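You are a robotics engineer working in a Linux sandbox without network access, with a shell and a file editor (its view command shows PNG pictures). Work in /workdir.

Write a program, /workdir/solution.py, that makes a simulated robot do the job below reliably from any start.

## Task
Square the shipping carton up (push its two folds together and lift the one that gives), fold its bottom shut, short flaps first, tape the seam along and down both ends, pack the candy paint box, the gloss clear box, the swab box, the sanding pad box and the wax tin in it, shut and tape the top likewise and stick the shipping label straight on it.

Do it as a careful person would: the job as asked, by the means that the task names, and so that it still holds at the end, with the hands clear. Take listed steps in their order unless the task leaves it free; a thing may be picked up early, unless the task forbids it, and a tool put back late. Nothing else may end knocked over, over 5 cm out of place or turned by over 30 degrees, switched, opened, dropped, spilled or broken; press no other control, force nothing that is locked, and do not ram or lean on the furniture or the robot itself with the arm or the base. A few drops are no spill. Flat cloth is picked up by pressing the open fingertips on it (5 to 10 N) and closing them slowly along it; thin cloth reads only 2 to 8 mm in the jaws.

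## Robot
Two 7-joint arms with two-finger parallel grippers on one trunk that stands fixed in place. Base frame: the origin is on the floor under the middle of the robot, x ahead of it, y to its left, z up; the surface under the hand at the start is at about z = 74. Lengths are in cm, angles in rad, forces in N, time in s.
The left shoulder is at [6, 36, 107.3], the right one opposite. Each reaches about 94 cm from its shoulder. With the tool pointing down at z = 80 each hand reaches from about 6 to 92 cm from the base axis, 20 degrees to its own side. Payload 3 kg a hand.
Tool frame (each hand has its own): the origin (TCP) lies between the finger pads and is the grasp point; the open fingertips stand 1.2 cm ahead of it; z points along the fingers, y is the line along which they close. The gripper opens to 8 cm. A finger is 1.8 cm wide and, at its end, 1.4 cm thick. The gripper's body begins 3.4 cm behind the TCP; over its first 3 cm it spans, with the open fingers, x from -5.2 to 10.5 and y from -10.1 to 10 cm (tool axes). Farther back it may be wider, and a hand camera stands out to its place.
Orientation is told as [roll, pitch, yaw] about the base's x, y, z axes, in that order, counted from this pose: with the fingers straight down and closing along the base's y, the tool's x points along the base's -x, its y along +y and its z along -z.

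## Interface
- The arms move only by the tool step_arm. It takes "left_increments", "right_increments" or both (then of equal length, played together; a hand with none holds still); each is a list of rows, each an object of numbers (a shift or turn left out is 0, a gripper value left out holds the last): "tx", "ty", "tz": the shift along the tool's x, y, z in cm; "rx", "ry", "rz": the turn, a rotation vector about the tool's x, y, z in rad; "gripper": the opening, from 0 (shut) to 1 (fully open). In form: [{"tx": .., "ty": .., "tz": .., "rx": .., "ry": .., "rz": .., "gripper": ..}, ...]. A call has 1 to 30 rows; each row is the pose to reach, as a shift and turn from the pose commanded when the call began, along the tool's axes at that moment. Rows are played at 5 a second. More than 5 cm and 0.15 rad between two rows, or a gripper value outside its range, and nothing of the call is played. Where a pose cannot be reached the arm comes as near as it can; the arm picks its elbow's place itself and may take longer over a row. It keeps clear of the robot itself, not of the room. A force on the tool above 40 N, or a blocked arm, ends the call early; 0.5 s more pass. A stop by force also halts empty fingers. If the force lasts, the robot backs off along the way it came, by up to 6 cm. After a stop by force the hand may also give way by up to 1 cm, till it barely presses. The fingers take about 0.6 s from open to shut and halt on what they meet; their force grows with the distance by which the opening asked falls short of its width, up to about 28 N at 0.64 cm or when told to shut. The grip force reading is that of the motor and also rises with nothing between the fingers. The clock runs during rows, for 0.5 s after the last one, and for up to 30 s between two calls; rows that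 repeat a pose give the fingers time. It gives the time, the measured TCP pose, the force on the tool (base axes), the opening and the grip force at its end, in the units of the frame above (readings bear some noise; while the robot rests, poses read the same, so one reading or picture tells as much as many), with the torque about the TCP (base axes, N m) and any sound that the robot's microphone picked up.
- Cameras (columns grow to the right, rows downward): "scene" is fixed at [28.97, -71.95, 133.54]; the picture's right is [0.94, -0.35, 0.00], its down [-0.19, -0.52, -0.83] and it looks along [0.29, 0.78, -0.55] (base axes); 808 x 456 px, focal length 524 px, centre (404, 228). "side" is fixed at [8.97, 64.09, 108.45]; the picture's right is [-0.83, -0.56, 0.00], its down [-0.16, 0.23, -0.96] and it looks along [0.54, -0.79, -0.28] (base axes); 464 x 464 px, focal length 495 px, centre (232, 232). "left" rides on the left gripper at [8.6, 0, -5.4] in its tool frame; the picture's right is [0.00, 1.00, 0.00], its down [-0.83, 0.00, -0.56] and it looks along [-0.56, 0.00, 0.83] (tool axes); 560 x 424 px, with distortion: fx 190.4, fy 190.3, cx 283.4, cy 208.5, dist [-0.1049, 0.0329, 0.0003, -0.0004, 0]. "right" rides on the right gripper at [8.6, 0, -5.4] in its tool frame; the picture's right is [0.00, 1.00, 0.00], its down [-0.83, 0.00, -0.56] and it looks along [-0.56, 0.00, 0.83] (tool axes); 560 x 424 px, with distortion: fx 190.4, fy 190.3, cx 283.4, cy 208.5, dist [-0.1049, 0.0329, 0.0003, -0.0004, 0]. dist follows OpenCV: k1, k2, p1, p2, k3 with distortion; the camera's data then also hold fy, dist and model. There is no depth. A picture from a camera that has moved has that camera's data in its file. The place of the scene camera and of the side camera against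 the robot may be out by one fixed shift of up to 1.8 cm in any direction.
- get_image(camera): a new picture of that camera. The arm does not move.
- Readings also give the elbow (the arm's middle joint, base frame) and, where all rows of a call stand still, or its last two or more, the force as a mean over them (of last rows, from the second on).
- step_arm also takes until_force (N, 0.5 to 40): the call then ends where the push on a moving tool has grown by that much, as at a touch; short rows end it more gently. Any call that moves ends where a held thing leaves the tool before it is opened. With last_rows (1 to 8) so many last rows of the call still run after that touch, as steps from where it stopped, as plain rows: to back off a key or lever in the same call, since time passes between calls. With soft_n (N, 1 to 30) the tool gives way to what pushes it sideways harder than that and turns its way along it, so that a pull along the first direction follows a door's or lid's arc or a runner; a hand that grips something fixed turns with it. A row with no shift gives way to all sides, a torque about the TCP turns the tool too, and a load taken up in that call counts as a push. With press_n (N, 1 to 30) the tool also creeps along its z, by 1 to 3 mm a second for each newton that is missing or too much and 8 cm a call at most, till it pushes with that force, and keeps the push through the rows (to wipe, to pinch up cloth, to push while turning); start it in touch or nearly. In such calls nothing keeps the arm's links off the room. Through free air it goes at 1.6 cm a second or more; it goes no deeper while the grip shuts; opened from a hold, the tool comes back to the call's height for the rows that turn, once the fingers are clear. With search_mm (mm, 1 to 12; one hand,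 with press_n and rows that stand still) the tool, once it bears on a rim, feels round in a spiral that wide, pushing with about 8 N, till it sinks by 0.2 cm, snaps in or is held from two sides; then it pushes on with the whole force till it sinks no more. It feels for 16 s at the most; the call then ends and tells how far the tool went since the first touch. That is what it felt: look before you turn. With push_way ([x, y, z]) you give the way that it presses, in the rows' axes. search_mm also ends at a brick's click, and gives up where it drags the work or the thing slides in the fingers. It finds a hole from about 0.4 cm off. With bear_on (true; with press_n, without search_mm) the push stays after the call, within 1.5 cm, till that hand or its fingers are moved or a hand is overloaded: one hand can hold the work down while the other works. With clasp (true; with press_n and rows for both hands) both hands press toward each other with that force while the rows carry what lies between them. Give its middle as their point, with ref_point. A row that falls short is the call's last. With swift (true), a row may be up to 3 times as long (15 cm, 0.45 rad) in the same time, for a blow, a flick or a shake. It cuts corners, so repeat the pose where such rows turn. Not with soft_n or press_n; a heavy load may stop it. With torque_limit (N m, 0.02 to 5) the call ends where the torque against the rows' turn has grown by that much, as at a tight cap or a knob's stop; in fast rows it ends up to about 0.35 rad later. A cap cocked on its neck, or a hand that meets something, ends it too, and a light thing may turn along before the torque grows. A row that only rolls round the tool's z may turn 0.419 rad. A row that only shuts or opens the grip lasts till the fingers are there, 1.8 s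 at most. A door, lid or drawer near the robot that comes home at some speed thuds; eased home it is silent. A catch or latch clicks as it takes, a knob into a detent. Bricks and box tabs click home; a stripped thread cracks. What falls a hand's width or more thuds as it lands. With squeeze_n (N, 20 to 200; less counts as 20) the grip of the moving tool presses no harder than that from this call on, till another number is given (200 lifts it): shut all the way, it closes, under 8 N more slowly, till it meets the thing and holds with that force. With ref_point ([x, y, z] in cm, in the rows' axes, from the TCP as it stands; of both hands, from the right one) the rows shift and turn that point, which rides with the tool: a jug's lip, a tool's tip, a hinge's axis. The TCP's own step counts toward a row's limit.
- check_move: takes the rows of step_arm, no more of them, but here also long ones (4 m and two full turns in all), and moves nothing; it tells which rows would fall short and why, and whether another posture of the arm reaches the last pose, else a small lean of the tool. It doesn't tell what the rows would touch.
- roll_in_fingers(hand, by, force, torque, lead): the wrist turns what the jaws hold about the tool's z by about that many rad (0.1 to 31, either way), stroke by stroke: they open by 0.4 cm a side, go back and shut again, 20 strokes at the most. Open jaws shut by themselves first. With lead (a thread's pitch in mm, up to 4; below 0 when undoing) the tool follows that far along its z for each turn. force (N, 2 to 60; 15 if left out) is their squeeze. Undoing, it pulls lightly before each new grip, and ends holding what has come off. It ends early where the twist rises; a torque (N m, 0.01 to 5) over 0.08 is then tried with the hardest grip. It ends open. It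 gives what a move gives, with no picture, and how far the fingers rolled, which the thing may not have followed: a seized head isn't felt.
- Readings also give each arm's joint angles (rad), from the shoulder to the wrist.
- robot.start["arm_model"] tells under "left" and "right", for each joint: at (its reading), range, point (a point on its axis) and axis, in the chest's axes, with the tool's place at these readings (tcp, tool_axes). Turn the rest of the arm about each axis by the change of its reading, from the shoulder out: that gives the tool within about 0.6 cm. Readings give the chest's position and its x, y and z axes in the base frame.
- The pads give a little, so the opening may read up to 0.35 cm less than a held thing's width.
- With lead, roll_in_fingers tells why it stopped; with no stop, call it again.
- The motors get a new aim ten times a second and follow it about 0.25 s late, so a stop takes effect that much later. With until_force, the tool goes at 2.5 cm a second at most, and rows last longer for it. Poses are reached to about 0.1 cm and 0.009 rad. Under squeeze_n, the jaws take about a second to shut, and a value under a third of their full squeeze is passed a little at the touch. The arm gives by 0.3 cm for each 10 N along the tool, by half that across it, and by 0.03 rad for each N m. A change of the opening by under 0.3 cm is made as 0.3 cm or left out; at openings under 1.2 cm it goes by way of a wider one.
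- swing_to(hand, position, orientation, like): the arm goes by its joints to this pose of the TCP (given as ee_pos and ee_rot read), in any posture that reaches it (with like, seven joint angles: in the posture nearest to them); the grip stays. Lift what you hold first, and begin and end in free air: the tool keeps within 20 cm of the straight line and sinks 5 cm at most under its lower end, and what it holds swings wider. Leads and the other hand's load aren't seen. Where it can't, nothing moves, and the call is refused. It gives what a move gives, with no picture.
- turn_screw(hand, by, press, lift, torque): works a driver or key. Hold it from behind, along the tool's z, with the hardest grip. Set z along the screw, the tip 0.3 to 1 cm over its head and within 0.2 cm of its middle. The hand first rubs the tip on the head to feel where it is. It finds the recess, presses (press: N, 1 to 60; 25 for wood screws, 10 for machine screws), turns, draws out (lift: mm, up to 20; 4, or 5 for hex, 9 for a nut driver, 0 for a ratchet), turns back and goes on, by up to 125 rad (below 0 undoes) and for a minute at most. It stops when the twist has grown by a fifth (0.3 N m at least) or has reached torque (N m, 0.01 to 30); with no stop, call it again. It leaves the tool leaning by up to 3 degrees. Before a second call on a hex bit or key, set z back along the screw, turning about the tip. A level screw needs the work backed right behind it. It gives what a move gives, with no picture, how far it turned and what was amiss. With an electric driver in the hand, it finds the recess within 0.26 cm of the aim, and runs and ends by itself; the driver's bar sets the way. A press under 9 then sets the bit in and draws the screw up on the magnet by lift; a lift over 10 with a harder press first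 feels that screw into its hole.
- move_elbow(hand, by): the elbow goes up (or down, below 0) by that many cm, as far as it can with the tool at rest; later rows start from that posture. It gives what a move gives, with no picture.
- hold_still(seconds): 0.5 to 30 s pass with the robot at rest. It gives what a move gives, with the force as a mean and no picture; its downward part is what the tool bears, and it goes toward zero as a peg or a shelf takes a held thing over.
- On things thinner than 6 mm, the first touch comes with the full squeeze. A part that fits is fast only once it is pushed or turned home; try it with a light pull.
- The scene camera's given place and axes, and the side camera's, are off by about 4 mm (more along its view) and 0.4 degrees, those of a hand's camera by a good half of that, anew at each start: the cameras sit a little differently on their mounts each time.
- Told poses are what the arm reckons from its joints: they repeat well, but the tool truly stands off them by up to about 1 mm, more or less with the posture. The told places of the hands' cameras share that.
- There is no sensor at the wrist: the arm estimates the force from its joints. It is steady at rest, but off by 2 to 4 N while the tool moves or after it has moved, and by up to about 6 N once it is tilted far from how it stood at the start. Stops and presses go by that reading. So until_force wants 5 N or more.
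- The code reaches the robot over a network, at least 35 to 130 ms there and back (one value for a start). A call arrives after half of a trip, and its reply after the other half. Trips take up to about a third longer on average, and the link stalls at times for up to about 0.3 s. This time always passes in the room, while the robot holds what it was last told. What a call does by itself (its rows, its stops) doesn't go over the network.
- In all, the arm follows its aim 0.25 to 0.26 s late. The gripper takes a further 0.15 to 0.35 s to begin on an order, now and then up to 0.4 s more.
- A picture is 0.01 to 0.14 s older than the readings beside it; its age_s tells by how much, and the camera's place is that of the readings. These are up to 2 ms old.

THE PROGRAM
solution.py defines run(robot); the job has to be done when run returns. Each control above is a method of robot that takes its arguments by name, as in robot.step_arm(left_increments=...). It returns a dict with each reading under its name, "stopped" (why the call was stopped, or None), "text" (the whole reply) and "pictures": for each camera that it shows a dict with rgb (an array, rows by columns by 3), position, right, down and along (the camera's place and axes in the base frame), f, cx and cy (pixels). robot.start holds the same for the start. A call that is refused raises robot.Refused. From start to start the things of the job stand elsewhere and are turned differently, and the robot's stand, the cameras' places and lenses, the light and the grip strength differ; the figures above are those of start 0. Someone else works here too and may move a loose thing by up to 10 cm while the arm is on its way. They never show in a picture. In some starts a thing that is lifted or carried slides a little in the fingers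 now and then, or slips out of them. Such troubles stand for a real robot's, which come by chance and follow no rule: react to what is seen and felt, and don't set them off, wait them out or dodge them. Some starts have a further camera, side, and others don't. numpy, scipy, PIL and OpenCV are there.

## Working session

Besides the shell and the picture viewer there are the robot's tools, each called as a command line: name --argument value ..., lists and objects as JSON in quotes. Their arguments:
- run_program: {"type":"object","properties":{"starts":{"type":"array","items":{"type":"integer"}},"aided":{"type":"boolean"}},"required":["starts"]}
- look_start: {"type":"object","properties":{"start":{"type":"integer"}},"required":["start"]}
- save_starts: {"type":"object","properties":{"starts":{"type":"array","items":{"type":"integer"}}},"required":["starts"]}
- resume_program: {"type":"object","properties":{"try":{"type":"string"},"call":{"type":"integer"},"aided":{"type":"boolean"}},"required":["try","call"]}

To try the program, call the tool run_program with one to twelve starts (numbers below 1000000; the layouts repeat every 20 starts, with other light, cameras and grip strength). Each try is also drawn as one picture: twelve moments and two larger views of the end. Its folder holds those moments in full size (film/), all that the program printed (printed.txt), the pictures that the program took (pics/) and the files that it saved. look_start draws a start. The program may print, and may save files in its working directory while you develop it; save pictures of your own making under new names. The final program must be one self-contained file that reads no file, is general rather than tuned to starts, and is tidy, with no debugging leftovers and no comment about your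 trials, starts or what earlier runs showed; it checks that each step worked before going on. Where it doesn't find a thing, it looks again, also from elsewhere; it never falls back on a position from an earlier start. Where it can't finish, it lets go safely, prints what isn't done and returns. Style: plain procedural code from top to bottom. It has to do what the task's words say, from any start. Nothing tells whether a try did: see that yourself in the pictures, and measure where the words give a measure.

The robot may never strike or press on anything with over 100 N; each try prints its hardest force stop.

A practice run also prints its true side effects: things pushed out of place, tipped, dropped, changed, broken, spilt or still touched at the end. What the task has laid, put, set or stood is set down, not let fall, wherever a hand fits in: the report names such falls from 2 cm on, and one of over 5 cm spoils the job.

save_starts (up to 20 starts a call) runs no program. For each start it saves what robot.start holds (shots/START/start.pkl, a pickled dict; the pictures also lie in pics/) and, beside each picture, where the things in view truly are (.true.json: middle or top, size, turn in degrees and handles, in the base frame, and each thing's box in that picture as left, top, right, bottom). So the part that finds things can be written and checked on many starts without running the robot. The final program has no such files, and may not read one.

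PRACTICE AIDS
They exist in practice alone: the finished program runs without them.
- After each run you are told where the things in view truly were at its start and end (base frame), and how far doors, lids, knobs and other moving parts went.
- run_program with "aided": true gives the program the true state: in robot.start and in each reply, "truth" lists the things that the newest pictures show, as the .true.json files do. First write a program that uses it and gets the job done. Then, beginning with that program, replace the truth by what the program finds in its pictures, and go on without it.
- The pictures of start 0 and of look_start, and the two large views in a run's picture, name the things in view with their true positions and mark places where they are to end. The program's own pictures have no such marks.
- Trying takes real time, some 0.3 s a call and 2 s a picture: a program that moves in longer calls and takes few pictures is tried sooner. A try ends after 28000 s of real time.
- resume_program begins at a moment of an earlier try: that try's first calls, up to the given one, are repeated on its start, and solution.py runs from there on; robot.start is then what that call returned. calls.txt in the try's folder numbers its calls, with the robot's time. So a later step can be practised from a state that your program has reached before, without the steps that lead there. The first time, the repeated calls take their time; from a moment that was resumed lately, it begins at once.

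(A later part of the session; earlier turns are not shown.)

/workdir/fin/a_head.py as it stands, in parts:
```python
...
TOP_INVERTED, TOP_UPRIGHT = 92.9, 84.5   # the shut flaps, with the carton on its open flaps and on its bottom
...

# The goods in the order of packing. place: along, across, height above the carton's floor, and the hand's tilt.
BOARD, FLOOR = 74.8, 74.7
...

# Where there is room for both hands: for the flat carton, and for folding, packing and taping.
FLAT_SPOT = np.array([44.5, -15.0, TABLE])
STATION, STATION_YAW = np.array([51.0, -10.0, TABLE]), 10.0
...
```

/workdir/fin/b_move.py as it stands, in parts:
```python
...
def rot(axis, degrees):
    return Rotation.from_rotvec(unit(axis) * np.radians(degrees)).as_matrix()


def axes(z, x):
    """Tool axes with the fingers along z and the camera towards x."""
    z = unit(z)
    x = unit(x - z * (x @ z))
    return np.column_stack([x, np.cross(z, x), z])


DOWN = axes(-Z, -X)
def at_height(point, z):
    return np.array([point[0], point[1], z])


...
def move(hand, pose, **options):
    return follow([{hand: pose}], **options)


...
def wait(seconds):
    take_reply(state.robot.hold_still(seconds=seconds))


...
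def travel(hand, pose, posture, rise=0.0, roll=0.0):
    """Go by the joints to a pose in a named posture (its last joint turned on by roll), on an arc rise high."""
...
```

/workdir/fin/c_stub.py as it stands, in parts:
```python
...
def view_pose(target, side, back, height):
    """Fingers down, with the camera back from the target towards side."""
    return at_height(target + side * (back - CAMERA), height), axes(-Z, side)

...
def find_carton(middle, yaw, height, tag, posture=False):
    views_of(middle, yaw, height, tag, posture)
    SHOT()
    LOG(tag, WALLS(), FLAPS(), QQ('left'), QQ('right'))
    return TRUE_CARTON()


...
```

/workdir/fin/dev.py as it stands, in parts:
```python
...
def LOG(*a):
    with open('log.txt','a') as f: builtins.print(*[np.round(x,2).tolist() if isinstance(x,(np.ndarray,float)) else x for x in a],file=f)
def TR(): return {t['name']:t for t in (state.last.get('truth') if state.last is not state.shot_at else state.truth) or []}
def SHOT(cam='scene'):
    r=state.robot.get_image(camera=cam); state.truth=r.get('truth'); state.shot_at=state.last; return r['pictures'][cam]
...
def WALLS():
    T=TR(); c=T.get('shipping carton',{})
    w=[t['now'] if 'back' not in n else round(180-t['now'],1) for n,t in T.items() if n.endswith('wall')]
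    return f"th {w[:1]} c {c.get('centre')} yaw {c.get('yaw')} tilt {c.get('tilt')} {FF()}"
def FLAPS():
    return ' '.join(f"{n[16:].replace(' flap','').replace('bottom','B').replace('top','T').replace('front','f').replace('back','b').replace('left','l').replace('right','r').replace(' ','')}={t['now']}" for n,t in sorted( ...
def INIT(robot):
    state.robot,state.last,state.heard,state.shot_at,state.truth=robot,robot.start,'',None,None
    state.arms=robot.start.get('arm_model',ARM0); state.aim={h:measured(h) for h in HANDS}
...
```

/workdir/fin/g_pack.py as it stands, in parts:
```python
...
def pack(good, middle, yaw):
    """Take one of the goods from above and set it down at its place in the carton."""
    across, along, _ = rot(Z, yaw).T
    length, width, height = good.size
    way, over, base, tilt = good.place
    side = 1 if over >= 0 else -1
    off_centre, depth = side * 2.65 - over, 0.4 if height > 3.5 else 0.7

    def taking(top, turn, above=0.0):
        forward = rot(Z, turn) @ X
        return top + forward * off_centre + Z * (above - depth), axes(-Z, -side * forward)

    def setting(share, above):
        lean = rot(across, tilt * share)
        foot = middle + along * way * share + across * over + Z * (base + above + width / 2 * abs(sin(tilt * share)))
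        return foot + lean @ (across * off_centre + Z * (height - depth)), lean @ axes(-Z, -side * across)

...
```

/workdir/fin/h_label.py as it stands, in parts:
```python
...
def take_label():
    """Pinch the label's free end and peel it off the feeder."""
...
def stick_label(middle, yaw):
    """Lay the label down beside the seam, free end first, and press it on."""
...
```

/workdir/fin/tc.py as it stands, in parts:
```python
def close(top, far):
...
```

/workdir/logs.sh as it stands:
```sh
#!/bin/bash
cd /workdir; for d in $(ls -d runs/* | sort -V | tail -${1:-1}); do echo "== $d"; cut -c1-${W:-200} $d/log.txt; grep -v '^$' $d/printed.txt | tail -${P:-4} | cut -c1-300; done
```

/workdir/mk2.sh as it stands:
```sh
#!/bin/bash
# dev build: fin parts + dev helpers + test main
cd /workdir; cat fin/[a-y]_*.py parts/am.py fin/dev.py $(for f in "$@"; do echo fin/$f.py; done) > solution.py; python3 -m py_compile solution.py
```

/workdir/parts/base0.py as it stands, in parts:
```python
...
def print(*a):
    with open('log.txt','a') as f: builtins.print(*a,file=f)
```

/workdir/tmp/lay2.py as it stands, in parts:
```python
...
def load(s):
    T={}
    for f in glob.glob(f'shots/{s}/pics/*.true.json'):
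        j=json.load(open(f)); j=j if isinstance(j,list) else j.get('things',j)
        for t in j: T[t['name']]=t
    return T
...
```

```bash
cd /workdir; cat parts/h2.py | cut -c1-260; grep -n "short_fold\|long_fold" parts/t*.py | cut -c1-200; grep -l "lT=" runs/*/log.txt | tail -20
```

```text
def flaps():
    T={t['name']:t for t in S.last.get('truth',[])}
    c=T.get('shipping carton',{})
    return f"c {c.get('centre')} yaw {c.get('yaw')} tilt {c.get('tilt')} "+' '.join(f"{n[16:].replace(' flap','').replace('bottom','B').replace('top','T').replace('front','f').replace('back','b').replace('left','l').replace('right','r').replace(' ','')}={t['no
def FF(): return f"L{S.last['left_wrist_force']} R{S.last['right_wrist_force']}"
def clasp_pose(M,Q,half,tilt,side):
    """M middle, Q rotation applied to the base arrangement (tool x up); side +1 left"""
    z=V(0,-side*np.cos(np.radians(tilt)),-np.sin(np.radians(tilt)))
    R=axes(z,Z)
    edge=V(0,side*half,0)+Z*0.9
    p=edge-R@V(.9,0,1.2)
    return M+Q@p,Q@R
def TR(): return {t['name']:t for t in S.last.get('truth',[])}
def carton():
    T=TR(); c=T['shipping carton']; f=np.array(c['centre']); a=np.radians(c['yaw']); l=V(np.cos(a),np.sin(a),0)
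    if l[1]<0: l=-l
    b=np.cross(l,Z); W={n.split()[2]:np.array(t['centre']) for n,t in T.items() if n.endswith('wall')}
    if 'left' in W and 'right' in W:
        C=(W['left']+W['right'])/2; l=W['left']-W['right']; l[2]=0; l=unit(l)*np.sign(l[1]); return C,l,np.cross(l,Z)
    o=[np.array(t['centre']) for n,t in T.items() if 'carton' in n and 'now' in t]
    return f+b*8.65*np.sign((np.mean(o,0)-f)@b),l,b
def fold_pose(H,n,x,phi,r=4.2,tilt=20,lift=0):
    t=np.radians(phi); a=np.radians(tilt)
    d=n*np.sin(t)+Z*np.cos(t); m=-n*np.cos(t)+Z*np.sin(t); z=n*np.sin(a)-Z*np.cos(a); e=n*np.cos(a)+Z*np.sin(a)
    tip=H+r*d+m*(.18+.7*abs(e@m)+lift)
    return tip-4.7*e-1.2*z,axes(z,x)
HOME={'left':[0.094, 0.061, 0.028, 2.211, -0.002, 0.869, 0.124],'right':[0.199, -0.024, 0.126, 2.068, 0.003, 1.098, 0.323]}
def up(P,d): return (P[0]+np.array(d,float),P[1])
def short_fold(C,l,b,zh,top,wait):
    HL=np.r_[C[:2],zh]+l*12.15; HR=np.r_[C[:2],zh]-l*12.15
    def P(phi,lift=0): return fold_pose(HL,-l,-b,phi,lift=lift),fold_pose(HR,l,-b,phi,lift=lift)
    return P
def long_fold(C,l,b,zh):
    HB=np.r_[C[:2],zh]+b*8.65; HF=np.r_[C[:2],zh]-b*8.65
    def P(phi,lift=0,r=4.2): return fold_pose(HF,b,l,phi,r,lift=lift),fold_pose(HB,-b,-l,phi,r,lift=lift)
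    return P
UG,BETA=4.6,12
GRIP=axes(V(np.sin(np.radians(BETA)),0,-np.cos(np.radians(BETA))),X)
ROLLER=V(23.4,-3.45,0)
def gun_pose(P,t,a):
    a=np.radians(a); u=t*np.sin(a)-Z*np.cos(a); v=-t*np.cos(a)-Z*np.sin(a); G=np.column_stack([u,v,np.cross(u,v)])
    return P+G@(V(UG,0,0)-ROLLER),G@GRIP
def gun():
    g=TR().get('red tape gun',{}); r=S.last
    return f"gun {g.get('centre')} h {g.get('handles')} yaw {g.get('yaw')} tilt {g.get('tilt')} | tcp {np.round(r['right_ee_pos'],1).tolist()} F{r['right_wrist_force']} T{r['right_ft_torque']} w{r['right_gripper_width']} g{r['right_gripper_force']}"
def gunframe():
    g=TR()['red tape gun']; return np.array(g['handles'][0]),rot(Z,g['yaw'])
def ang():
    T=TR(); c=T.get('shipping carton',{}); return f"{c.get('centre')} {c.get('yaw')} "+' '.join(str(T.get('shipping carton '+n+' bottom flap',{}).get('now')) for n in ('front','back'))+' '+FF()
def measure_gun(sx=-1):
    """gun frame in the tool frame, from the truth"""
    g=TR()['red tape gun']; p,R=pose('right'); h=R.T@(np.array(g['handles'][0])-p); d=R.T@(np.array(g['centre'])-p)-h
    u=unit(V(d[0],0,d[2])); v=V(0,-sx,0); S.G=np.column_stack([u,v,np.cross(u,v)]); h[1]=0; S.h=h
    return f"beta {np.degrees(np.arctan2(u[2],u[0]*sx)):.1f} grip {np.round(-S.G.T@h,2)} dv {d@v:.2f}"
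def gun_pose(P,t,a):
    a=np.radians(a); u=t*np.sin(a)-Z*np.cos(a); v=-t*np.cos(a)-Z*np.sin(a); R=np.column_stack([u,v,np.cross(u,v)])@S.G.T
    return P-R@(S.h+S.G@ROLLER),R
def slip():
    g=TR().get('red tape gun')
    if not g: return '?'
    p,R=pose('right')
    return str(np.round(S.G.T@(R.T@(np.array(g['centre'])-p)-S.h)-V(9.38,1.69,0),1).tolist())
def odd():
    return [l for l in S.last['text'].split('\n') if not any(l.startswith(k) for k in ('time_s','left_','right_','chest','left joints','right joints'))]
def rip(): return ' '.join(l[7:] for l in S.last['text'].split('\n') if l.startswith('heard'))
def grip_now(h,g,n=5,**kw): play({h:[S.cmd[h]]*n},{h:g},**kw)
def qq(h='right'): return str(np.round(S.last[h+'_joint angles'],2).tolist())
runs/012_start15/log.txt
runs/013_start15/log.txt
runs/014_start15/log.txt
runs/016_start15/log.txt
runs/037_start15/log.txt
runs/039_start15/log.txt
runs/046_start4/log.txt
runs/047_start4/log.txt
runs/050_start4/log.txt
runs/051_start4/log.txt
```

```bash
cd /workdir; for r in 037_start15 039_start15; do echo == $r; cut -c1-260 runs/$r/log.txt | head -30; done; sed -n '/^def run/,$p' runs/039_start15/solution.py | cut -c1-250 | head -50; cat runs/050_start4/log.txt | grep -n "short\|long" | cut -c1-300
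```

```text
== 037_start15
beta 36.0 grip [5.   0.   1.11] dv 1.73
[-1.12, -0.06, 2.21, 1.99, -1.18, 1.15, 1.09]
[-1.67, 1.12, 2.17, 2.58, -1.65, 0.83, 1.27]
[-2.01, 1.47, 1.75, 2.53, -1.2, 0.5, 0.61]
[-2.13, 0.51, 1.45, 2.66, -2.03, 0.04, -2.02]
gun [50.6, -45.9, 78.4] h [[41.4, -48.4, 78.4]] yaw 5.0 tilt 0 | tcp [46.4, -48.0, 79.5] F[0.9, -1.3, -2.6] T[0.18, 0.27, 0.21] w2.19 g27.5
0.8 gun [50.7, -45.9, 77.7] h [[41.5, -48.5, 77.7]] yaw 5.0 tilt 0 | tcp [46.4, -48.0, 78.8] F[1.6, -1.2, -2.2] T[0.16, 0.27, 0.36] w2.19 g26.9
0.4 gun [50.7, -45.9, 77.4] h [[41.5, -48.4, 77.4]] yaw 5.0 tilt 0 | tcp [46.5, -48.0, 78.4] F[0.0, -1.7, -2.3] T[0.24, 0.01, 0.29] w2.19 g26.9
0.2 gun [50.7, -45.9, 77.1] h [[41.5, -48.4, 77.1]] yaw 5.0 tilt 0 | tcp [46.5, -48.0, 78.2] F[0.2, -1.7, -2.2] T[0.25, 0.07, 0.28] w2.19 g26.7
0 gun [50.6, -45.9, 76.9] h [[41.5, -48.5, 76.9]] yaw 5.0 tilt 0 | tcp [46.4, -48.0, 78.0] F[-0.9, -1.9, -3.2] T[0.3, 0.03, 0.28] w2.19 g27.1
-0.2 gun [50.6, -45.9, 76.9] h [[41.4, -48.4, 76.9]] yaw 5.0 tilt 0 | tcp [46.4, -48.0, 78.0] F[1.3, -2.2, 3.9] T[0.17, 0.11, 0.23] w2.19 g26.8
gun [50.6, -45.9, 76.9] h [[41.4, -48.4, 76.9]] yaw 5.0 tilt 0 | tcp [46.4, -48.0, 78.0] F[2.4, -1.5, 5.0] T[0.28, 0.25, 0.23] w4.4 g0.0
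gun [50.6, -45.9, 76.9] h [[41.4, -48.4, 76.9]] yaw 5.0 tilt 0 | tcp [46.4, -48.1, 89.7] F[1.5, -1.0, 0.6] T[0.14, 0.21, 0.23] w4.4 g0.1
[0.25, 0.28, -0.04, 2.41, 1.7, 1.53, 2.02] [0.09, 0.63, -0.35, 1.85, 1.13, 2.11, 2.06]
c [42.8, -11.8, 87.6] yaw -80.0 tilt 90 lwall=89.8 rwall=89.8 rB=90.0 lB=90.0 lT=-0.0 rT=-0.0 bB=90.3 fB=90.2 L[-7.1, 9.1, 3.5] R[1.6, -9.5, 1.6]
[0.4, 0.1, 0.02, 2.54, 1.82, 1.14, 0.5] [0.15, 0.04, -0.35, 2.62, 1.29, 1.44, 0.47] L[-0.9, 8.5, -0.7] R[0.9, -8.8, -1.1]
c [44.9, -11.0, 86.3] yaw -90.0 tilt 0 lwall=89.8 rwall=89.8 rB=89.9 lB=89.9 lT=-0.0 rT=-0.0 bB=90.2 fB=90.2
c [45.0, -11.0, 74.2] yaw -90.0 tilt 0 lwall=89.8 rwall=89.8 rB=89.9 lB=89.9 lT=-0.0 rT=-0.0 bB=90.2 fB=90.2 L[-2.3, 8.9, 0.6] R[-0.2, -8.7, 3.3]
c [44.9, -11.0, 74.2] yaw -90.0 tilt 0 lwall=89.8 rwall=89.8 rB=89.9 lB=89.9 lT=-0.0 rT=-0.0 bB=90.2 fB=90.2
c [44.9, -11.0, 74.2] yaw -90.0 tilt 0 lwall=89.8 rwall=89.8 lT=-0.0 rT=-0.0 rB=89.9 lB=89.9 bwall=90.2 bT=1.5 L[-2.9, 9.8, 2.4] R[0.9, -9.9, 1.1]
[0.41, 0.02, 0.08, 2.62, 2.05, 1.02, 0.46] [0.13, 0.2, -0.31, 2.38, 1.18, 1.58, 0.52] L[-2.2, 8.4, -0.1] R[2.9, -8.2, -0.4]
c [59.5, -8.5, 92.6] yaw -80.0 tilt 89 rwall=89.8 lwall=89.8 lT=-0.0 rT=-0.0 rB=89.9 lB=89.9 bwall=90.2 bT=1.5
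c [59.7, -8.4, 79.3] yaw -80.0 tilt 90 rwall=89.8 lwall=89.8 lT=-0.0 rT=-0.0 rB=89.9 lB=89.9 bwall=90.2 bT=1.4 bB=90.1 L[-3.4, 9.1, 5.0] R[2.3, -8.1, 0.8]
c [59.6, -8.4, 79.2] yaw -80.0 tilt 90 lwall=89.8 rwall=89.8 lT=-0.0 rT=-0.0 lB=89.9 rB=89.9 bwall=90.2 bT=1.4
c [59.6, -8.4, 79.2] yaw -80.0 tilt 90 lT=-0.0 rT=-0.0 bT=1.4 lwall=89.8 rwall=89.8 fT=0.4 bwall=90.2 lB=89.9 rB=89.9
 | t 494.1 carton [59.6, -8.4, 79.2] yaw -80.0 tilt 90 {'left T': -0.0, 'right T': -0.0, 'back T': 1.4, 'left wall': 89.8, 'right wall': 89.8, 'front T': 0.4, 'back wall': 90.2, 'left B': 89.9, 'right B': 89.9}
     {'name': 'shipping carton', 'centre': [59.6, -8.4, 79.2], 'size': [24.0, 10.1, 0.4], 'yaw': -80.0, 'tilt': 90, 'foot_top_z': [74.2, 84.3]}
     {'name': 'candy paint box', 'centre': [40.6, 25.0, 76.7], 'size': [10.4, 4.0, 3.8], 'yaw': 0.0, 'tilt': 0, 'foot_top_z': [74.8, 78.6]}
     {'name': 'gloss clear box', 'centre': [56.6, 25.0, 76.7], 'size': [10.4, 4.0, 3.8], 'yaw': 0.0, 'tilt': 0, 'foot_top_z': [74.8, 78.6]}
     {'name': 'swab box', 'centre': [39.1, 15.0, 75.9], 'size': [8.0, 4.5, 2.2], 'yaw': 0.0, 'tilt': 0, 'foot_top_z': [74.8, 77.0]}
== 039_start15
short [59.6, -7.9, 79.2] -80.0 90.1 90.0 L[-0.4, -4.1, 4.0] R[0.7, 0.1, 4.1]
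c [59.6, -7.9, 79.2] yaw -80.0 tilt 90 rwall=89.8 lwall=89.8 rT=143.7 lT=144.5 rB=89.8 lB=89.8 bB=90.0 fB=90.1 bwall=90.2
c [59.6, -7.9, 79.2] yaw -80.0 tilt 90 rT=87.1 lT=87.7 bT=-0.1 fT=0.6 lwall=89.8 rwall=89.8 bwall=90.2 lB=89.7 rB=89.7
!! ['left hand out of reach, approached as far as the arm can: row 4 (row 4: the arm would meet the other arm; short by 2.0 cm and 0.0 rad)']
STOP None
long [59.2, -8.0, 79.2] -79.0 90.0 90.0 L[-5.7, -2.0, 10.4] R[8.1, -2.5, 9.6] [0.68, 0.46, 0.28, 2.11, -0.87, 0.59, 0.26] [0.34, 0.67, 0.13, 1.65, 0.01, 1.17, -1.29]
c [59.2, -8.0, 79.2] yaw -79.0 tilt 90 lT=87.7 rT=87.3 lwall=89.8 rwall=89.8 fT=46.1 bT=48.5 bwall=90.2
[50.7  -9.65 84.5 ] [-0.18899978  0.98197713  0.        ]
gun [50.6, -45.9, 88.8] h [[41.4, -48.4, 89.0]] yaw 5.0 tilt 1 | tcp [46.4, -48.0, 90.0] F[2.0, -1.1, -5.1] T[0.22, 0.22, 0.3] w2.19 g27.3 beta 35.6 grip [4.99 0.   1.05] dv 1.71 [-2.02, 0.53, 1.35, 2.64, -2.1, 0.07, -1.96]
beta 36.0 grip [4.95 0.   1.08] dv 1.73 [-1.66, 0.92, 1.11, 2.28, -2.08, -0.4, 1.52]
[59.2, -8.0, 79.2] -79.0 90.0 90.0 L[-1.8, -1.1, 15.9] R[1.1, 0.6, -4.2]
(-13.9, -0.4, 45) [-13.42, -0.0, -0.76] rip, rip | [59.2, -8.0, 79.2] -79.0 90.0 90.0 L[-2.7, -0.8, 16.1] R[2.4, -3.0, -4.8] [-0.1, 0.1, -0.0] [-1.76, 1.25, 1.2, 2.44, -2.09, -0.05, 1.31]
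(-3, 1.6, 0) [-2.7, 0.11, 1.0] rip, rip, rip | [59.2, -8.0, 79.2] -79.0 90.0 90.0 L[-0.8, -2.1, 14.2] R[3.0, -3.8, 17.5] [-0.1, -0.1, -0.1] [-1.51, 0.92, 1.9, 2.69, -2.11, 0.83, 1.65]
(11.3, 1.6, -45) [9.34, 0.05, -0.79] rip, rip, rip | [59.2, -8.0, 79.2] -79.0 None None L[-2.1, -1.8, 1.0] R[1.9, -1.7, 4.9] [-0.6, 0.6, -0.1] [0.16, 0.59, 1.1, 2.08, -1.72, 1.59, 1.41]
[-0.0, 0.74, 0.52, 1.39, -0.07, 1.46, -2.48] [59.2, -8.0, 79.2] -79.0 90.0 None L[-1.6, -0.5, 1.1] R[1.9, 0.4, -2.2]
[59.2, -8.0, 79.2] -79.0 90.0 90.0 L[-9.1, 4.3, 24.2] R[1.4, 0.2, -2.2] [0.07, 0.73, 0.56, 1.68, -0.05, 1.17, -2.35]
(14, -5.5, -72) [13.41, -0.06, -5.48] rip, rip | [59.3, -8.1, 79.2] -79.0 90.0 None L[-7.3, 2.3, 23.2] R[1.3, 2.8, -0.6] [-0.1, 0.1, 0.0] [0.7, 1.04, 0.77, 1.59, -1.87, 1.92, 1.1]
(14.4, -5.55, -36) [13.82, -0.03, -5.6] snap | [59.3, -8.1, 79.2] -79.0 90.0 90.0 L[-6.5, 1.7, 23.0] R[0.5, 3.1, -2.2] [-0.2, -0.0, -0.0] [0.11, 0.64, 1.12, 2.09, -1.76, 1.48, 1.58]
def run(robot):
    init(robot); shot('scene'); C=V(50.95,-9.45,84.5); l=rot(Z,10)@Y
    go('left',V(50,15,103),R0); shut(C,l,84.5); C,l,b=carton(); C[2]=84.5; print(C,l)
    take_gun(); tape(C,l,[-1.74,1.31,1.18,2.37,-2.36,-0.05,1.56],0); put_gun(); shot('scene'); shot('side')
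```

```bash
cd /workdir; cut -c1-220 runs/050_start4/log.txt; cat runs/050_start4/printed.txt | tail -5; grep -c . runs/050_start4/calls.txt; sed -n 235,296p runs/051_start4/calls.txt | tr '\n' ';' | cut -c1-2000; grep -n "3.9\|2.7" parts/t*.py | cut -c1-250
```

```text
Btaped th [89.6] c [42.7, -11.9, 87.6] yaw -80.0 tilt 90 L[-0.2, -1.2, 0.6] R[-0.3, 1.0, -0.7] bB=90.3 fB=90.2 lB=90.0 lT=0.0 rB=90.0 [0.39, -0.17, 0.36, 2.02, 0.07, 1.28, -0.13] [0.22, -0.43, 0.09, 2.28, 0.04, 1.29, -0.
reach [0.26, 0.24, -0.08, 2.43, 1.66, 1.5, 1.88] [0.04, 0.59, -0.31, 1.87, 1.08, 2.06, 1.91]
clasp 12.15 5.61
clasp 12.05 8.29
rolled [0.39, 0.09, 0.04, 2.56, 1.88, 1.11, 0.3] [0.1, 0.02, -0.3, 2.65, 1.32, 1.41, 0.29] L[-0.8, 5.3, -0.4] R[-1.5, -7.9, -0.7]
down L[-2.2, 2.5, 4.1] R[-1.1, -5.3, 1.0]
clasp 12.15 5.15
clasp 12.05 6.9
clasp 11.95 9.95
rolled [0.43, 0.0, 0.08, 2.63, 2.11, 1.0, 0.26] [0.11, 0.17, -0.28, 2.41, 1.21, 1.54, 0.34] L[-0.8, 5.9, -1.2] R[0.3, -8.2, 0.4]
down L[-1.1, 4.2, 4.8] R[-1.0, -6.3, 3.3]
upright th [89.6] c [59.7, -8.5, 79.2] yaw -80.0 tilt 90 L[0.8, -2.8, -0.8] R[0.2, -0.6, -0.2] bT=1.1 fT=1.1 lB=89.9 lT=0.0 rT=-0.0 [0.48, -0.13, 0.29, 2.19, 0.04, 1.08, -0.1] [0.22, -0.38, 0.09, 2.44, 0.04, 1.08, -0.92]
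candy paint box 3.88
True L[0.4, -1.0, 0.7] R[0.0, 0.9, -0.3] -> [3.47, -0.1, 1.9] 9.0 11 th [89.6] c [59.7, -8.5, 79.2] yaw -80.0 tilt 90 L[0.1, -1.7, 0.4] R[0.2, 0.8, -0.7]
gloss clear box 3.87
True L[0.5, -1.6, 1.8] R[0.5, -0.3, -1.1] -> [-2.43, -0.02, 1.8] 9.0 8 th [89.6] c [59.6, -8.1, 79.2] yaw -80.0 tilt 90 L[-0.2, -1.5, 0.6] R[0.7, 0.2, -0.6]
swab box 4.18
True L[0.9, -0.8, 2.7] R[0.2, 1.0, -0.3] -> [0.39, 4.13, 4.8] 10.0 2 th [89.6] c [59.6, -8.1, 79.2] yaw -80.0 tilt 90 L[1.2, -0.4, 1.8] R[-0.5, 0.2, -1.3]
sanding pad box 4.97
True L[-0.9, -1.4, 2.1] R[0.3, 0.3, -0.5] -> [0.48, -3.88, 5.3] 10.0 1 th [89.6] c [59.6, -8.1, 79.2] yaw -80.0 tilt 90 L[0.8, -0.8, -0.4] R[-0.3, 0.1, 0.4]
!! stopped in row 4 (left hand): the force on the tool passed its limit at 40 N (the readings are from after the stop); the commanded pose is now the measured one []
EXC follow:raise Trouble('a move ended early: ' + (stop or 'out of reac < move:return follow([{hand: pose}], **options) < pack:move('left', taking(top, turn, 6), grip=width + 2.4) < main:pack(good, at_height(middle, FLOO
left_ee_pos: [58.75, 12.66, 89.3] | left_ee_rot: [-0.007, 0.0, 0.005] | left_wrist_force: [-0.6, 1.4, 2.2] | left_joint angles: [0.244, 0.339, 0.171, 2.122, -0.08, 0.686, 0.473] | right_ee_pos: [48.03, -44.98, 104.88] | 
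301
235 399.0 s step_arm;236 399.1 s get_image;237 401.2 s swing_to;238 401.3 s get_image;239 402.6 s swing_to;240 404.0 s step_arm;241 404.1 s get_image;242 405.5 s step_arm;243 407.9 s step_arm;244 408.9 s step_arm;245 410.5 s step_arm;246 412.9 s step_arm;247 413.0 s get_image;248 415.0 s step_arm;249 418.8 s step_arm;250 421.1 s step_arm;251 422.4 s step_arm;252 423.5 s step_arm;253 424.9 s step_arm;254 425.0 s get_image;255 427.1 s swing_to;256 427.2 s get_image;257 428.5 s swing_to;258 429.9 s step_arm;259 430.0 s get_image;260 431.4 s step_arm;261 433.8 s step_arm;262 434.8 s step_arm;263 436.4 s step_arm;264 438.8 s step_arm;265 438.9 s get_image;266 440.9 s step_arm;267 443.8 s step_arm;268 445.9 s step_arm;269 447.1 s step_arm;270 448.1 s step_arm;271 449.5 s step_arm;272 449.6 s get_image;273 451.9 s swing_to;274 452.0 s get_image;275 453.7 s swing_to;276 455.3 s swing_to;277 457.0 s swing_to;278 458.7 s swing_to;279 460.4 s swing_to;280 461.8 s step_arm;281 461.9 s get_image;282 463.3 s step_arm;283 465.7 s step_arm;284 466.7 s step_arm;285 468.3 s step_arm;286 470.2 s step_arm;287 470.4 s get_image;288 472.4 s step_arm;289 475.2 s step_arm;290 477.6 s step_arm;291 478.8 s step_arm;292 479.8 s step_arm;293 481.2 s step_arm;294 481.3 s get_image;295 483.0 s swing_to;296 484.6 s swing_to;
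parts/t10.py:9:    travel('right',E-e*8+Z*10,R,[-0.56, 0.08, 0.71, 2.51, -2.75, 0.4, 1.25],rise=5)
parts/t3.py:5:    init(robot); shot('scene'); C=V(46.8,-14.3,92.9); l=Y
parts/t3.py:9:    for s in np.arange(-13.9,-11.9,.1):
parts/t3.py:17:    for s_,z,a in ((4,1.2,-5),(8,1.2,-20),(11.6,1.1,-40),(12.5,1.1,-45),(13.2,.8,-50),(13.7,0,-55),(13.7,-1,-55),(13.5,-1.2,-55),(13.3,-1.5,-55),(13.1,-2,-55),(12.9,-3,-55),(12.7,-4,-55),(12.5,-5,-55),(12.3,-6,-55)):
parts/t3.py:20:    for s_,z,a in ((12.3,-6,-45),(12.3,-6,-40),(12.5,-6,-35),(12.7,-6,-30),(15,-6,-30),(20,-4,-30)):
parts/t4.py:3:    init(robot); shot('scene'); C=V(46.8,-14.3,92.9); l=Y
parts/t5.py:24:    for s in np.arange(-13.9,-12.3,.15):
parts/t6.py:19:    for s in (14.1,13.9,13.7,13.5,13.3,13.1):
parts/t7.py:2:    init(robot); shot('right'); C=V(51.2,-10.3,92.9); l=rot(Z,11)@Y; b=np.cross(l,Z)
```

```bash
cd /workdir; ./py - <<'E'
import pickle,glob,numpy as np,cv2
from PIL import Image
fs=sorted(glob.glob('runs/050_start4/v*packed*'))+sorted(glob.glob('runs/051_start4/v*packed*'))+sorted(glob.glob('runs/051_start4/v*Tshort_left*'))
ims=[pickle.load(open(f,'rb'))['pic']['rgb'] for f in fs]
print(fs)
while len(ims)%3: ims.append(ims[0]*0)
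Image.fromarray(np.vstack([np.hstack(ims[i:i+3]) for i in range(0,len(ims),3)])).save('tmp/m.png')
E
```

```text
['runs/050_start4/v008_packed_left.pkl', 'runs/050_start4/v012_packed_left.pkl', 'runs/050_start4/v016_packed_left.pkl', 'runs/050_start4/v020_packed_left.pkl', 'runs/051_start4/v004_packed_left.pkl', 'runs/051_start4/v007_Tshort_left.pkl']
```

View /workdir/tmp/m.png

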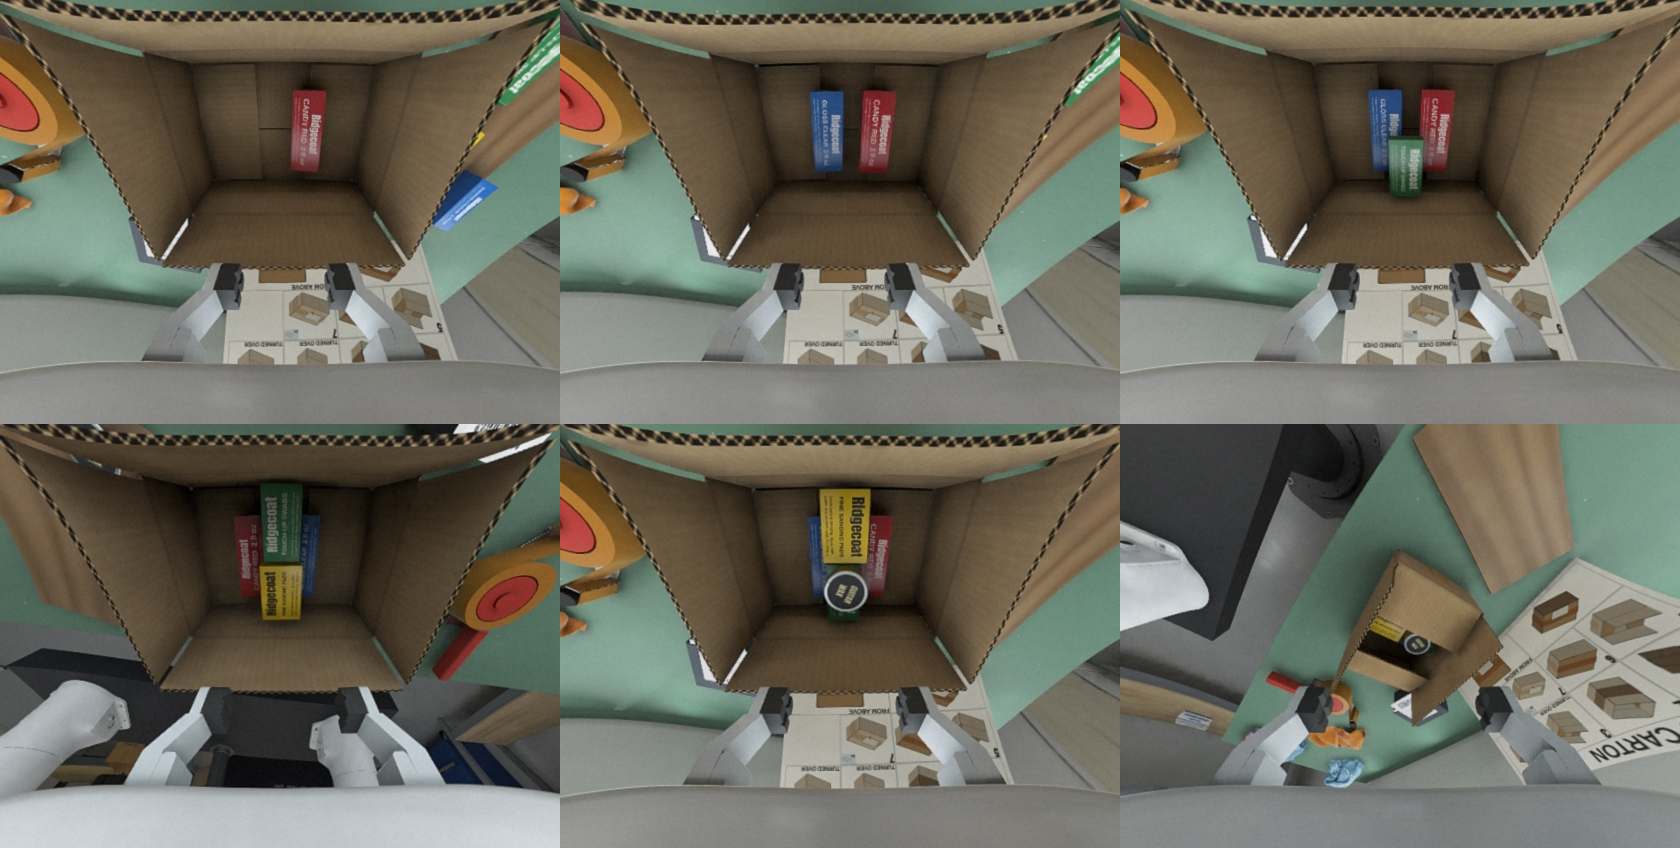

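```bash
cd /workdir; sed -n 196,232p runs/051_start4/calls.txt | tr '\n' ';' | cut -c1-1200
cat > fin/t2.py <<'E'
def main(robot):
    INIT(robot); middle,yaw=np.array([51.15,-10.0,74]),10
    across, along, _ = rot(Z, yaw).T
    move('right', (np.array([48., -45, 105]), DOWN))
    travel('left', view_pose(np.array([49., 19.5, 74]), -X, 10, 100), 'down')
    T=axes(-Z, across)
    travel('left', (at_height(middle-across*2.65,100),T), 'down', roll=-170)
    SHOT(); LOG(WALLS(), FLAPS())
    move('left', (at_height(middle-across*2.65,77.7),T), grip=4.5, step=2)
    SHOT(); LOG(WALLS(), FLAPS())
    for a in (3.0,3.3,3.6,3.9,4.2,4.5,4.8):
        move('left', (at_height(middle-across*a,77.7),T))
        SHOT(); LOG(a, WALLS(), FLAPS())
    move('left', (at_height(middle-across*3.5,77.7),T))
    for a in (1.0,1.4,1.8,2.2,2.6):
        move('left', (at_height(middle-across*3.5-along*a,77.7),T))
        SHOT(); LOG('along',a, WALLS(), FLAPS())
E
./mk2.sh tc t2
```

```text
196 341.4 s step_arm;197 345.0 s step_arm;198 345.8 s step_arm;199 346.8 s step_arm;200 347.7 s step_arm;201 348.5 s step_arm;202 349.3 s step_arm;203 350.9 s step_arm;204 354.7 s step_arm;205 356.7 s step_arm;206 357.9 s step_arm;207 359.1 s step_arm;208 361.0 s step_arm;209 362.6 s swing_to;210 364.2 s swing_to;211 365.7 s swing_to;212 367.5 s swing_to;213 369.2 s swing_to;214 370.7 s step_arm;215 370.8 s get_image;216 370.9 s get_image;217 371.0 s get_image;218 373.4 s step_arm;219 375.0 s swing_to;220 375.1 s get_image;221 376.6 s swing_to;222 378.0 s step_arm;223 378.1 s get_image;224 379.4 s step_arm;225 381.9 s step_arm;226 382.8 s step_arm;227 384.4 s step_arm;228 387.0 s step_arm;229 387.1 s get_image;230 389.1 s step_arm;231 393.0 s step_arm;232 395.2 s step_arm;
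```

resume_program --try "050_start4" --call 217 --aided true

```text
start 4: the program ran to its end; ended at 396 s after 33 calls; force stops 0; side effects: none; picture: runs/052_start4/film.png
truly, at the start (base frame, cm): shipping carton middle [45.7, -8.4, 74.2], turned -78.0 degrees; candy paint box middle [41.4, 27.1, 76.7], turned -14.0 degrees; shipping carton inside top [41.3, -9.3, 82.8], turned -78.0 degrees; gloss clear box middle [56.9, 23.3, 76.7], turned -14.0 degrees; swab box middle [37.6, 17.8, 75.9], turned -14.0 degrees; sanding pad box middle [48.5, 15.1, 76.3], turned -14.0 degrees; wax tin middle [58.6, 12.6, 76.1], turned -104.0 degrees; shipping label middle [69.7, -26.8, 81.5], turned -96.0 degrees; shipping carton back wall middle [49.1, -25.0, 75.2], turned to 178.0 degrees (shut 90.0, open 0.0); shipping carton back top flap middle [58.3, -23.1, 75.2], turned to 0.0 degrees (shut 90.0, open 0.0); shipping carton right wall middle [49.8, -28.5, 74.5], turned to 2.0 degrees (shut 90.0, open 0.0); shipping carton back bottom flap middle [39.9, -26.9, 75.2], turned to 0.0 degrees (shut 90.0, open 0.0); shipping carton right bottom flap middle [41.0, -30.3, 74.5], turned to -0.0 degrees (shut 90.0, open 0.0); red tape gun middle [48.9, -44.9, 76.9], turned 6.0 degrees; label feeder middle [72.3, -27.1, 77.7], turned -96.0 degrees; goods board middle [48.8, 19.6, 74.4], turned -104.0 degrees
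truly, at the end (base frame, cm): shipping carton middle [58.6, -9.1, 79.2], turned -79.0 degrees; candy paint box middle [41.4, 27.1, 76.7], turned -14.0 degrees; gloss clear box middle [56.9, 23.3, 76.7], turned -14.0 degrees; swab box middle [37.6, 17.8, 75.9], turned -14.0 degrees; sanding pad box middle [48.5, 15.1, 76.3], turned -14.0 degrees; wax tin middle [58.6, 12.6, 76.1], turned -104.0 degrees; shipping label middle [69.7, -26.8, 81.5], turned -96.0 degrees; shipping carton back bottom flap middle [45.8, -11.7, 74.2], turned to 90.1 degrees (shut 90.0, open 0.0); shipping carton back wall middle [41.6, -12.5, 79.2], turned to 90.4 degrees (shut 90.0, open 0.0); shipping carton right bottom flap middle [51.6, -18.5, 74.6], turned to 89.9 degrees (shut 90.0, open 0.0); shipping carton front bottom flap middle [54.4, -9.9, 74.2], turned to 90.2 degrees (shut 90.0, open 0.0); shipping carton right wall middle [52.4, -22.8, 79.2], turned to 89.6 degrees (shut 90.0, open 0.0); shipping carton back top flap middle [41.7, -12.5, 88.6], turned to 1.0 degrees (shut 90.0, open 0.0); shipping carton left wall middle [47.8, 1.1, 79.2], turned to 89.6 degrees (shut 90.0, open 0.0); shipping carton right top flap middle [52.5, -22.8, 88.2], turned to -0.0 degrees (shut 90.0, open 0.0); shipping carton front top flap middle [58.6, -9.1, 88.6], turned to 1.1 degrees (shut 90.0, open 0.0)
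truly, parts that move: shipping carton back wall turns from 90 (shut) to 0 (open) degrees: 178 at the start, 90.4 to 178 on the way, 90.4 at the end; shipping carton back top flap turns from 90 (shut) to 0 (open) degrees: 0 at the start, 0 to 1.3 on the way, 1 at the end; shipping carton right wall turns from 90 (shut) to 0 (open) degrees: 2 at the start, 2 to 89.6 on the way, 89.6 at the end; shipping carton back bottom flap turns from 90 (shut) to 0 (open) degrees: 0 at the start, 0 to 90.3 on the way, 90.1 at the end; shipping carton right bottom flap turns from 90 (shut) to 0 (open) degrees: -0 at the start, -0 to 90 on the way, 89.9 at the end; shipping carton right top flap turns from 90 (shut) to 0 (open) degrees: -0 at the start, -0 to -0 on the way, -0 at the end; shipping carton front bottom flap turns from 90 (shut) to 0 (open) degrees: 90.2 at the start, 90.2 to 90.2 on the way, 90.2 at the end; shipping carton front top flap turns from 90 (shut) to 0 (open) degrees: 0.3 at the start, 0.3 to 1.1 on the way, 1.1 at the end
```

```bash
cd /workdir; W=200 ./logs.sh 1
```

```text
== runs/052_start4
th [89.6] c [59.7, -8.5, 79.2] yaw -80.0 tilt 90 L[0.1, -0.4, 1.0] R[-0.4, 0.0, -0.4] bB=90.1 bT=1.3 fB=90.2 fT=1.1 lT=0.0 rT=-0.0
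th [89.6] c None yaw None tilt None L[0.9, -1.3, 0.5] R[-0.9, -0.6, 0.0] bB=90.1 bT=1.3 fB=90.2 fT=1.1 lT=0.0 rB=89.9 rT=-0.0
3.0 th [89.6] c None yaw None tilt None L[1.3, -0.5, 0.0] R[-0.7, -0.7, 0.0] bB=90.1 bT=1.3 fB=90.2 fT=1.1 lT=0.0 rB=89.9 rT=-0.0
3.3 th [89.6] c None yaw None tilt None L[-0.5, -1.3, 0.1] R[-0.8, -0.6, -0.1] bB=90.1 bT=1.2 fB=90.2 fT=1.1 lT=0.0 rB=89.9 rT=-0.0
3.6 th [89.6] c None yaw None tilt None L[0.8, -2.2, 0.9] R[-0.7, -0.6, 0.0] bB=90.1 bT=1.1 fB=90.2 fT=1.1 lT=0.0 rB=89.9 rT=-0.0
3.9 th [89.6] c None yaw None tilt None L[1.2, -1.0, -0.1] R[-0.8, -0.6, 0.0] bB=90.1 bT=1.1 fB=90.2 fT=1.1 lT=0.0 rB=89.9 rT=-0.0
4.2 th [89.6] c None yaw None tilt None L[-0.1, -0.4, 0.5] R[-0.7, -0.6, 0.0] bB=90.1 bT=1.0 fB=90.2 fT=1.1 lT=0.0 rB=89.9 rT=-0.0
4.5 th [89.6] c None yaw None tilt None L[-0.5, -2.2, 0.1] R[-0.7, -0.6, -0.1] bB=90.1 bT=1.0 fB=90.2 fT=1.1 lT=0.0 rB=89.9 rT=-0.0
4.8 th [89.6] c None yaw None tilt None L[0.1, -2.1, 0.1] R[-0.7, -0.6, -0.1] bB=90.1 bT=1.0 fB=90.2 fT=1.1 lT=0.0 rB=89.9 rT=-0.0
along 1.0 th [89.6] c None yaw None tilt None L[0.9, -0.8, 0.6] R[-0.7, -0.5, 0.0] bB=90.1 bT=1.0 fB=90.2 fT=1.1 lT=0.0 rB=89.9 rT=-0.0
along 1.4 th [89.6] c None yaw None tilt None L[-0.2, -1.7, 0.9] R[-0.7, -0.6, -0.1] bB=90.1 bT=1.0 fB=90.2 fT=1.1 lT=0.0 rB=89.9 rT=-0.0
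along 1.8 th [89.6] c None yaw None tilt None L[1.0, -0.7, 1.3] R[-0.7, -0.7, -0.1] bB=90.1 bT=1.0 fB=90.2 fT=1.1 lT=0.0 rB=89.9 rT=-0.0
along 2.2 th [89.6] c None yaw None tilt None L[0.2, -1.3, 1.4] R[-0.7, -0.6, -0.1] bB=90.1 bT=1.0 fB=90.2 fT=1.1 lT=0.0 rB=89.9 rT=-0.0
along 2.6 th [89.6] c None yaw None tilt None L[0.5, -2.9, 0.6] R[-0.7, -0.6, 0.0] bB=90.1 bT=1.0 fB=90.2 fT=1.1 lT=0.0 rB=89.9 rT=-0.0
```

```bash
cd /workdir; ./py - <<'E'
import re
s=open('fin/a_head.py').read()
a=s.index("# The goods in the order"); b=s.index("# Where there is room")
s=s[:a]+'''# The goods in the order of packing. They form a narrow stack that the short flaps can swing past.
# place: along, across and height above the carton's floor, then the hand's place across and its lean.
BOARD, FLOOR = 74.8, 74.7
GOODS = [SimpleNamespace(name=name, colour=colour, size=size, place=place) for name, colour, size, place in (
    ('candy paint box', 'red', (10.4, 4.0, 3.8), (2.5, 2.9, -0.25, 2.9, 5)),
    ('gloss clear box', 'blue', (10.4, 4.0, 3.8), (-2.5, -2.2, -0.25, -3.45, -5)),
    ('swab box', 'green', (8.0, 4.5, 2.2), (0.3, 4.0, 3.7, 3.0, 0)),
    ('sanding pad box', 'yellow', (7.4, 5.2, 3.0), (-0.3, -4.1, 3.75, -3.0, 0)),
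    ('wax tin', 'dark', (5.2, 5.2, 2.6), (0.3, 3.0, 5.95, 3.0, 0)))]

'''+s[b:]
open('fin/a_head.py','w').write(s)
s=open('fin/g_pack.py').read()
s=s.replace("way, over, base, tilt = good.place","way, over, base, hand_over, tilt = good.place")
s=s.replace("off_centre, depth = side * 2.65 - over, 0.4 if height > 3.5 else 0.7","off_centre, depth = hand_over - over, min(1.2, height - 1.7)")
s=s.replace("foot = middle + along * way * share + across * over + Z","foot = middle + along * way * share + across * (over + (side * 2.65 - hand_over) * (1 - share)) + Z")
open('fin/g_pack.py','w').write(s)
E
cat > fin/t2.py <<'E'
def GOODS_AT(middle,yaw):
    T=TR(); out=[]
    for g in GOODS:
        t=T.get(g.name)
        if t: out.append(f"{g.name[:4]} {np.round(rot(Z,yaw).T@(np.array(t['centre'])-middle),1).tolist()} y{t['yaw']} t{t['tilt']}")
    return ' | '.join(out)
def main(robot):
    INIT(robot); middle,yaw=np.array([51.15,-10.0,74]),10
    move('right', (np.array([48., -45, 105]), DOWN))
    for good in GOODS:
        travel('left', view_pose(np.array([49., 19.5, 74]), -X, 10, 100), 'down')
        pack(good, at_height(middle, FLOOR), yaw)
        LOG(GOODS_AT(middle,yaw))
    for k in range(2):
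        wait(10); SHOT('left'); LOG(GOODS_AT(middle,yaw))
    middle, yaw = close(TOP_UPRIGHT, 149)
    move('right', view_pose(np.array([69., -28, 74]), -X, 8, 98))
    take_label()
    stick_label(at_height(middle, TOP_UPRIGHT), yaw)
    find_carton(STATION, 10, 108, 'done', True)
E
./mk2.sh tc t2
```

```text
(no output)
```

resume_program --try "050_start4" --call 217 --aided true

```text
start 4: the program ran to its end; ended at 722 s after 208 calls; force stops 0; side effects: pk gun is still touched; picture: runs/053_start4/film.png
truly, at the start (base frame, cm): shipping carton middle [45.7, -8.4, 74.2], turned -78.0 degrees; candy paint box middle [41.4, 27.1, 76.7], turned -14.0 degrees; shipping carton inside top [41.3, -9.3, 82.8], turned -78.0 degrees; gloss clear box middle [56.9, 23.3, 76.7], turned -14.0 degrees; swab box middle [37.6, 17.8, 75.9], turned -14.0 degrees; sanding pad box middle [48.5, 15.1, 76.3], turned -14.0 degrees; wax tin middle [58.6, 12.6, 76.1], turned -104.0 degrees; shipping label middle [69.7, -26.8, 81.5], turned -96.0 degrees; shipping carton back wall middle [49.1, -25.0, 75.2], turned to 178.0 degrees (shut 90.0, open 0.0); shipping carton back top flap middle [58.3, -23.1, 75.2], turned to 0.0 degrees (shut 90.0, open 0.0); shipping carton right wall middle [49.8, -28.5, 74.5], turned to 2.0 degrees (shut 90.0, open 0.0); shipping carton back bottom flap middle [39.9, -26.9, 75.2], turned to 0.0 degrees (shut 90.0, open 0.0); shipping carton right bottom flap middle [41.0, -30.3, 74.5], turned to -0.0 degrees (shut 90.0, open 0.0); red tape gun middle [48.9, -44.9, 76.9], turned 6.0 degrees; label feeder middle [72.3, -27.1, 77.7], turned -96.0 degrees; goods board middle [48.8, 19.6, 74.4], turned -104.0 degrees
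truly, at the end (base frame, cm): shipping carton middle [59.5, -9.1, 79.2], turned -80.0 degrees; candy paint box middle [53.6, -7.8, 76.5], turned 10.0 degrees; swab box middle [54.9, -9.7, 79.5], turned 10.0 degrees; wax tin middle [54.2, -9.7, 81.9], turned -14.0 degrees; shipping label middle [69.7, -26.8, 81.5], turned -96.0 degrees; red tape gun middle [50.9, -45.4, 97.7], turned -8.0 degrees; shipping carton right wall middle [53.0, -22.6, 79.2], turned to 89.6 degrees (shut 90.0, open 0.0); shipping carton right top flap middle [52.3, -18.4, 83.9], turned to 90.0 degrees (shut 90.0, open 0.0); goods board middle [48.8, 19.6, 74.4], turned -104.0 degrees; shipping carton right bottom flap middle [52.3, -18.4, 74.5], turned to 89.7 degrees (shut 90.0, open 0.0); shipping carton back top flap middle [46.7, -11.4, 84.3], turned to 90.2 degrees (shut 90.0, open 0.0); polishing cloth middle [68.8, -67.4, 75.7], its own corners [[69.7, -68.2, 74.1], [74.2, -58.8, 74.1], [71.4, -60.2, 77.4], [61.4, -80.5, 74.1]], 26% lying open; label feeder middle [72.3, -27.1, 77.7], turned -96.0 degrees; shipping carton back wall middle [42.4, -12.1, 79.2], turned to 90.4 degrees (shut 90.0, open 0.0); shipping carton front top flap middle [55.3, -9.8, 84.3], turned to 90.3 degrees (shut 90.0, open 0.0); shipping carton left wall middle [48.9, 1.4, 79.2], turned to 89.6 degrees (shut 90.0, open 0.0)
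truly, parts that move: shipping carton back wall turns from 90 (shut) to 0 (open) degrees: 178 at the start, 90.4 to 178 on the way, 90.4 at the end; shipping carton back top flap turns from 90 (shut) to 0 (open) degrees: 0 at the start, 0 to 90.3 on the way, 90.2 at the end; shipping carton right wall turns from 90 (shut) to 0 (open) degrees: 2 at the start, 2 to 89.6 on the way, 89.6 at the end; shipping carton back bottom flap turns from 90 (shut) to 0 (open) degrees: 0 at the start, 0 to 90.1 on the way, 90 at the end; shipping carton right bottom flap turns from 90 (shut) to 0 (open) degrees: -0 at the start, -0 to 89.9 on the way, 89.7 at the end; shipping carton left top flap turns from 90 (shut) to 0 (open) degrees: 0 at the start, 0 to 147.7 on the way, 90.1 at the end; shipping carton right top flap turns from 90 (shut) to 0 (open) degrees: -0 at the start, -0 to 142.8 on the way, 90 at the end; shipping carton front top flap turns from 90 (shut) to 0 (open) degrees: 1.1 at the start, 0.2 to 90.3 on the way, 90.3 at the end
```

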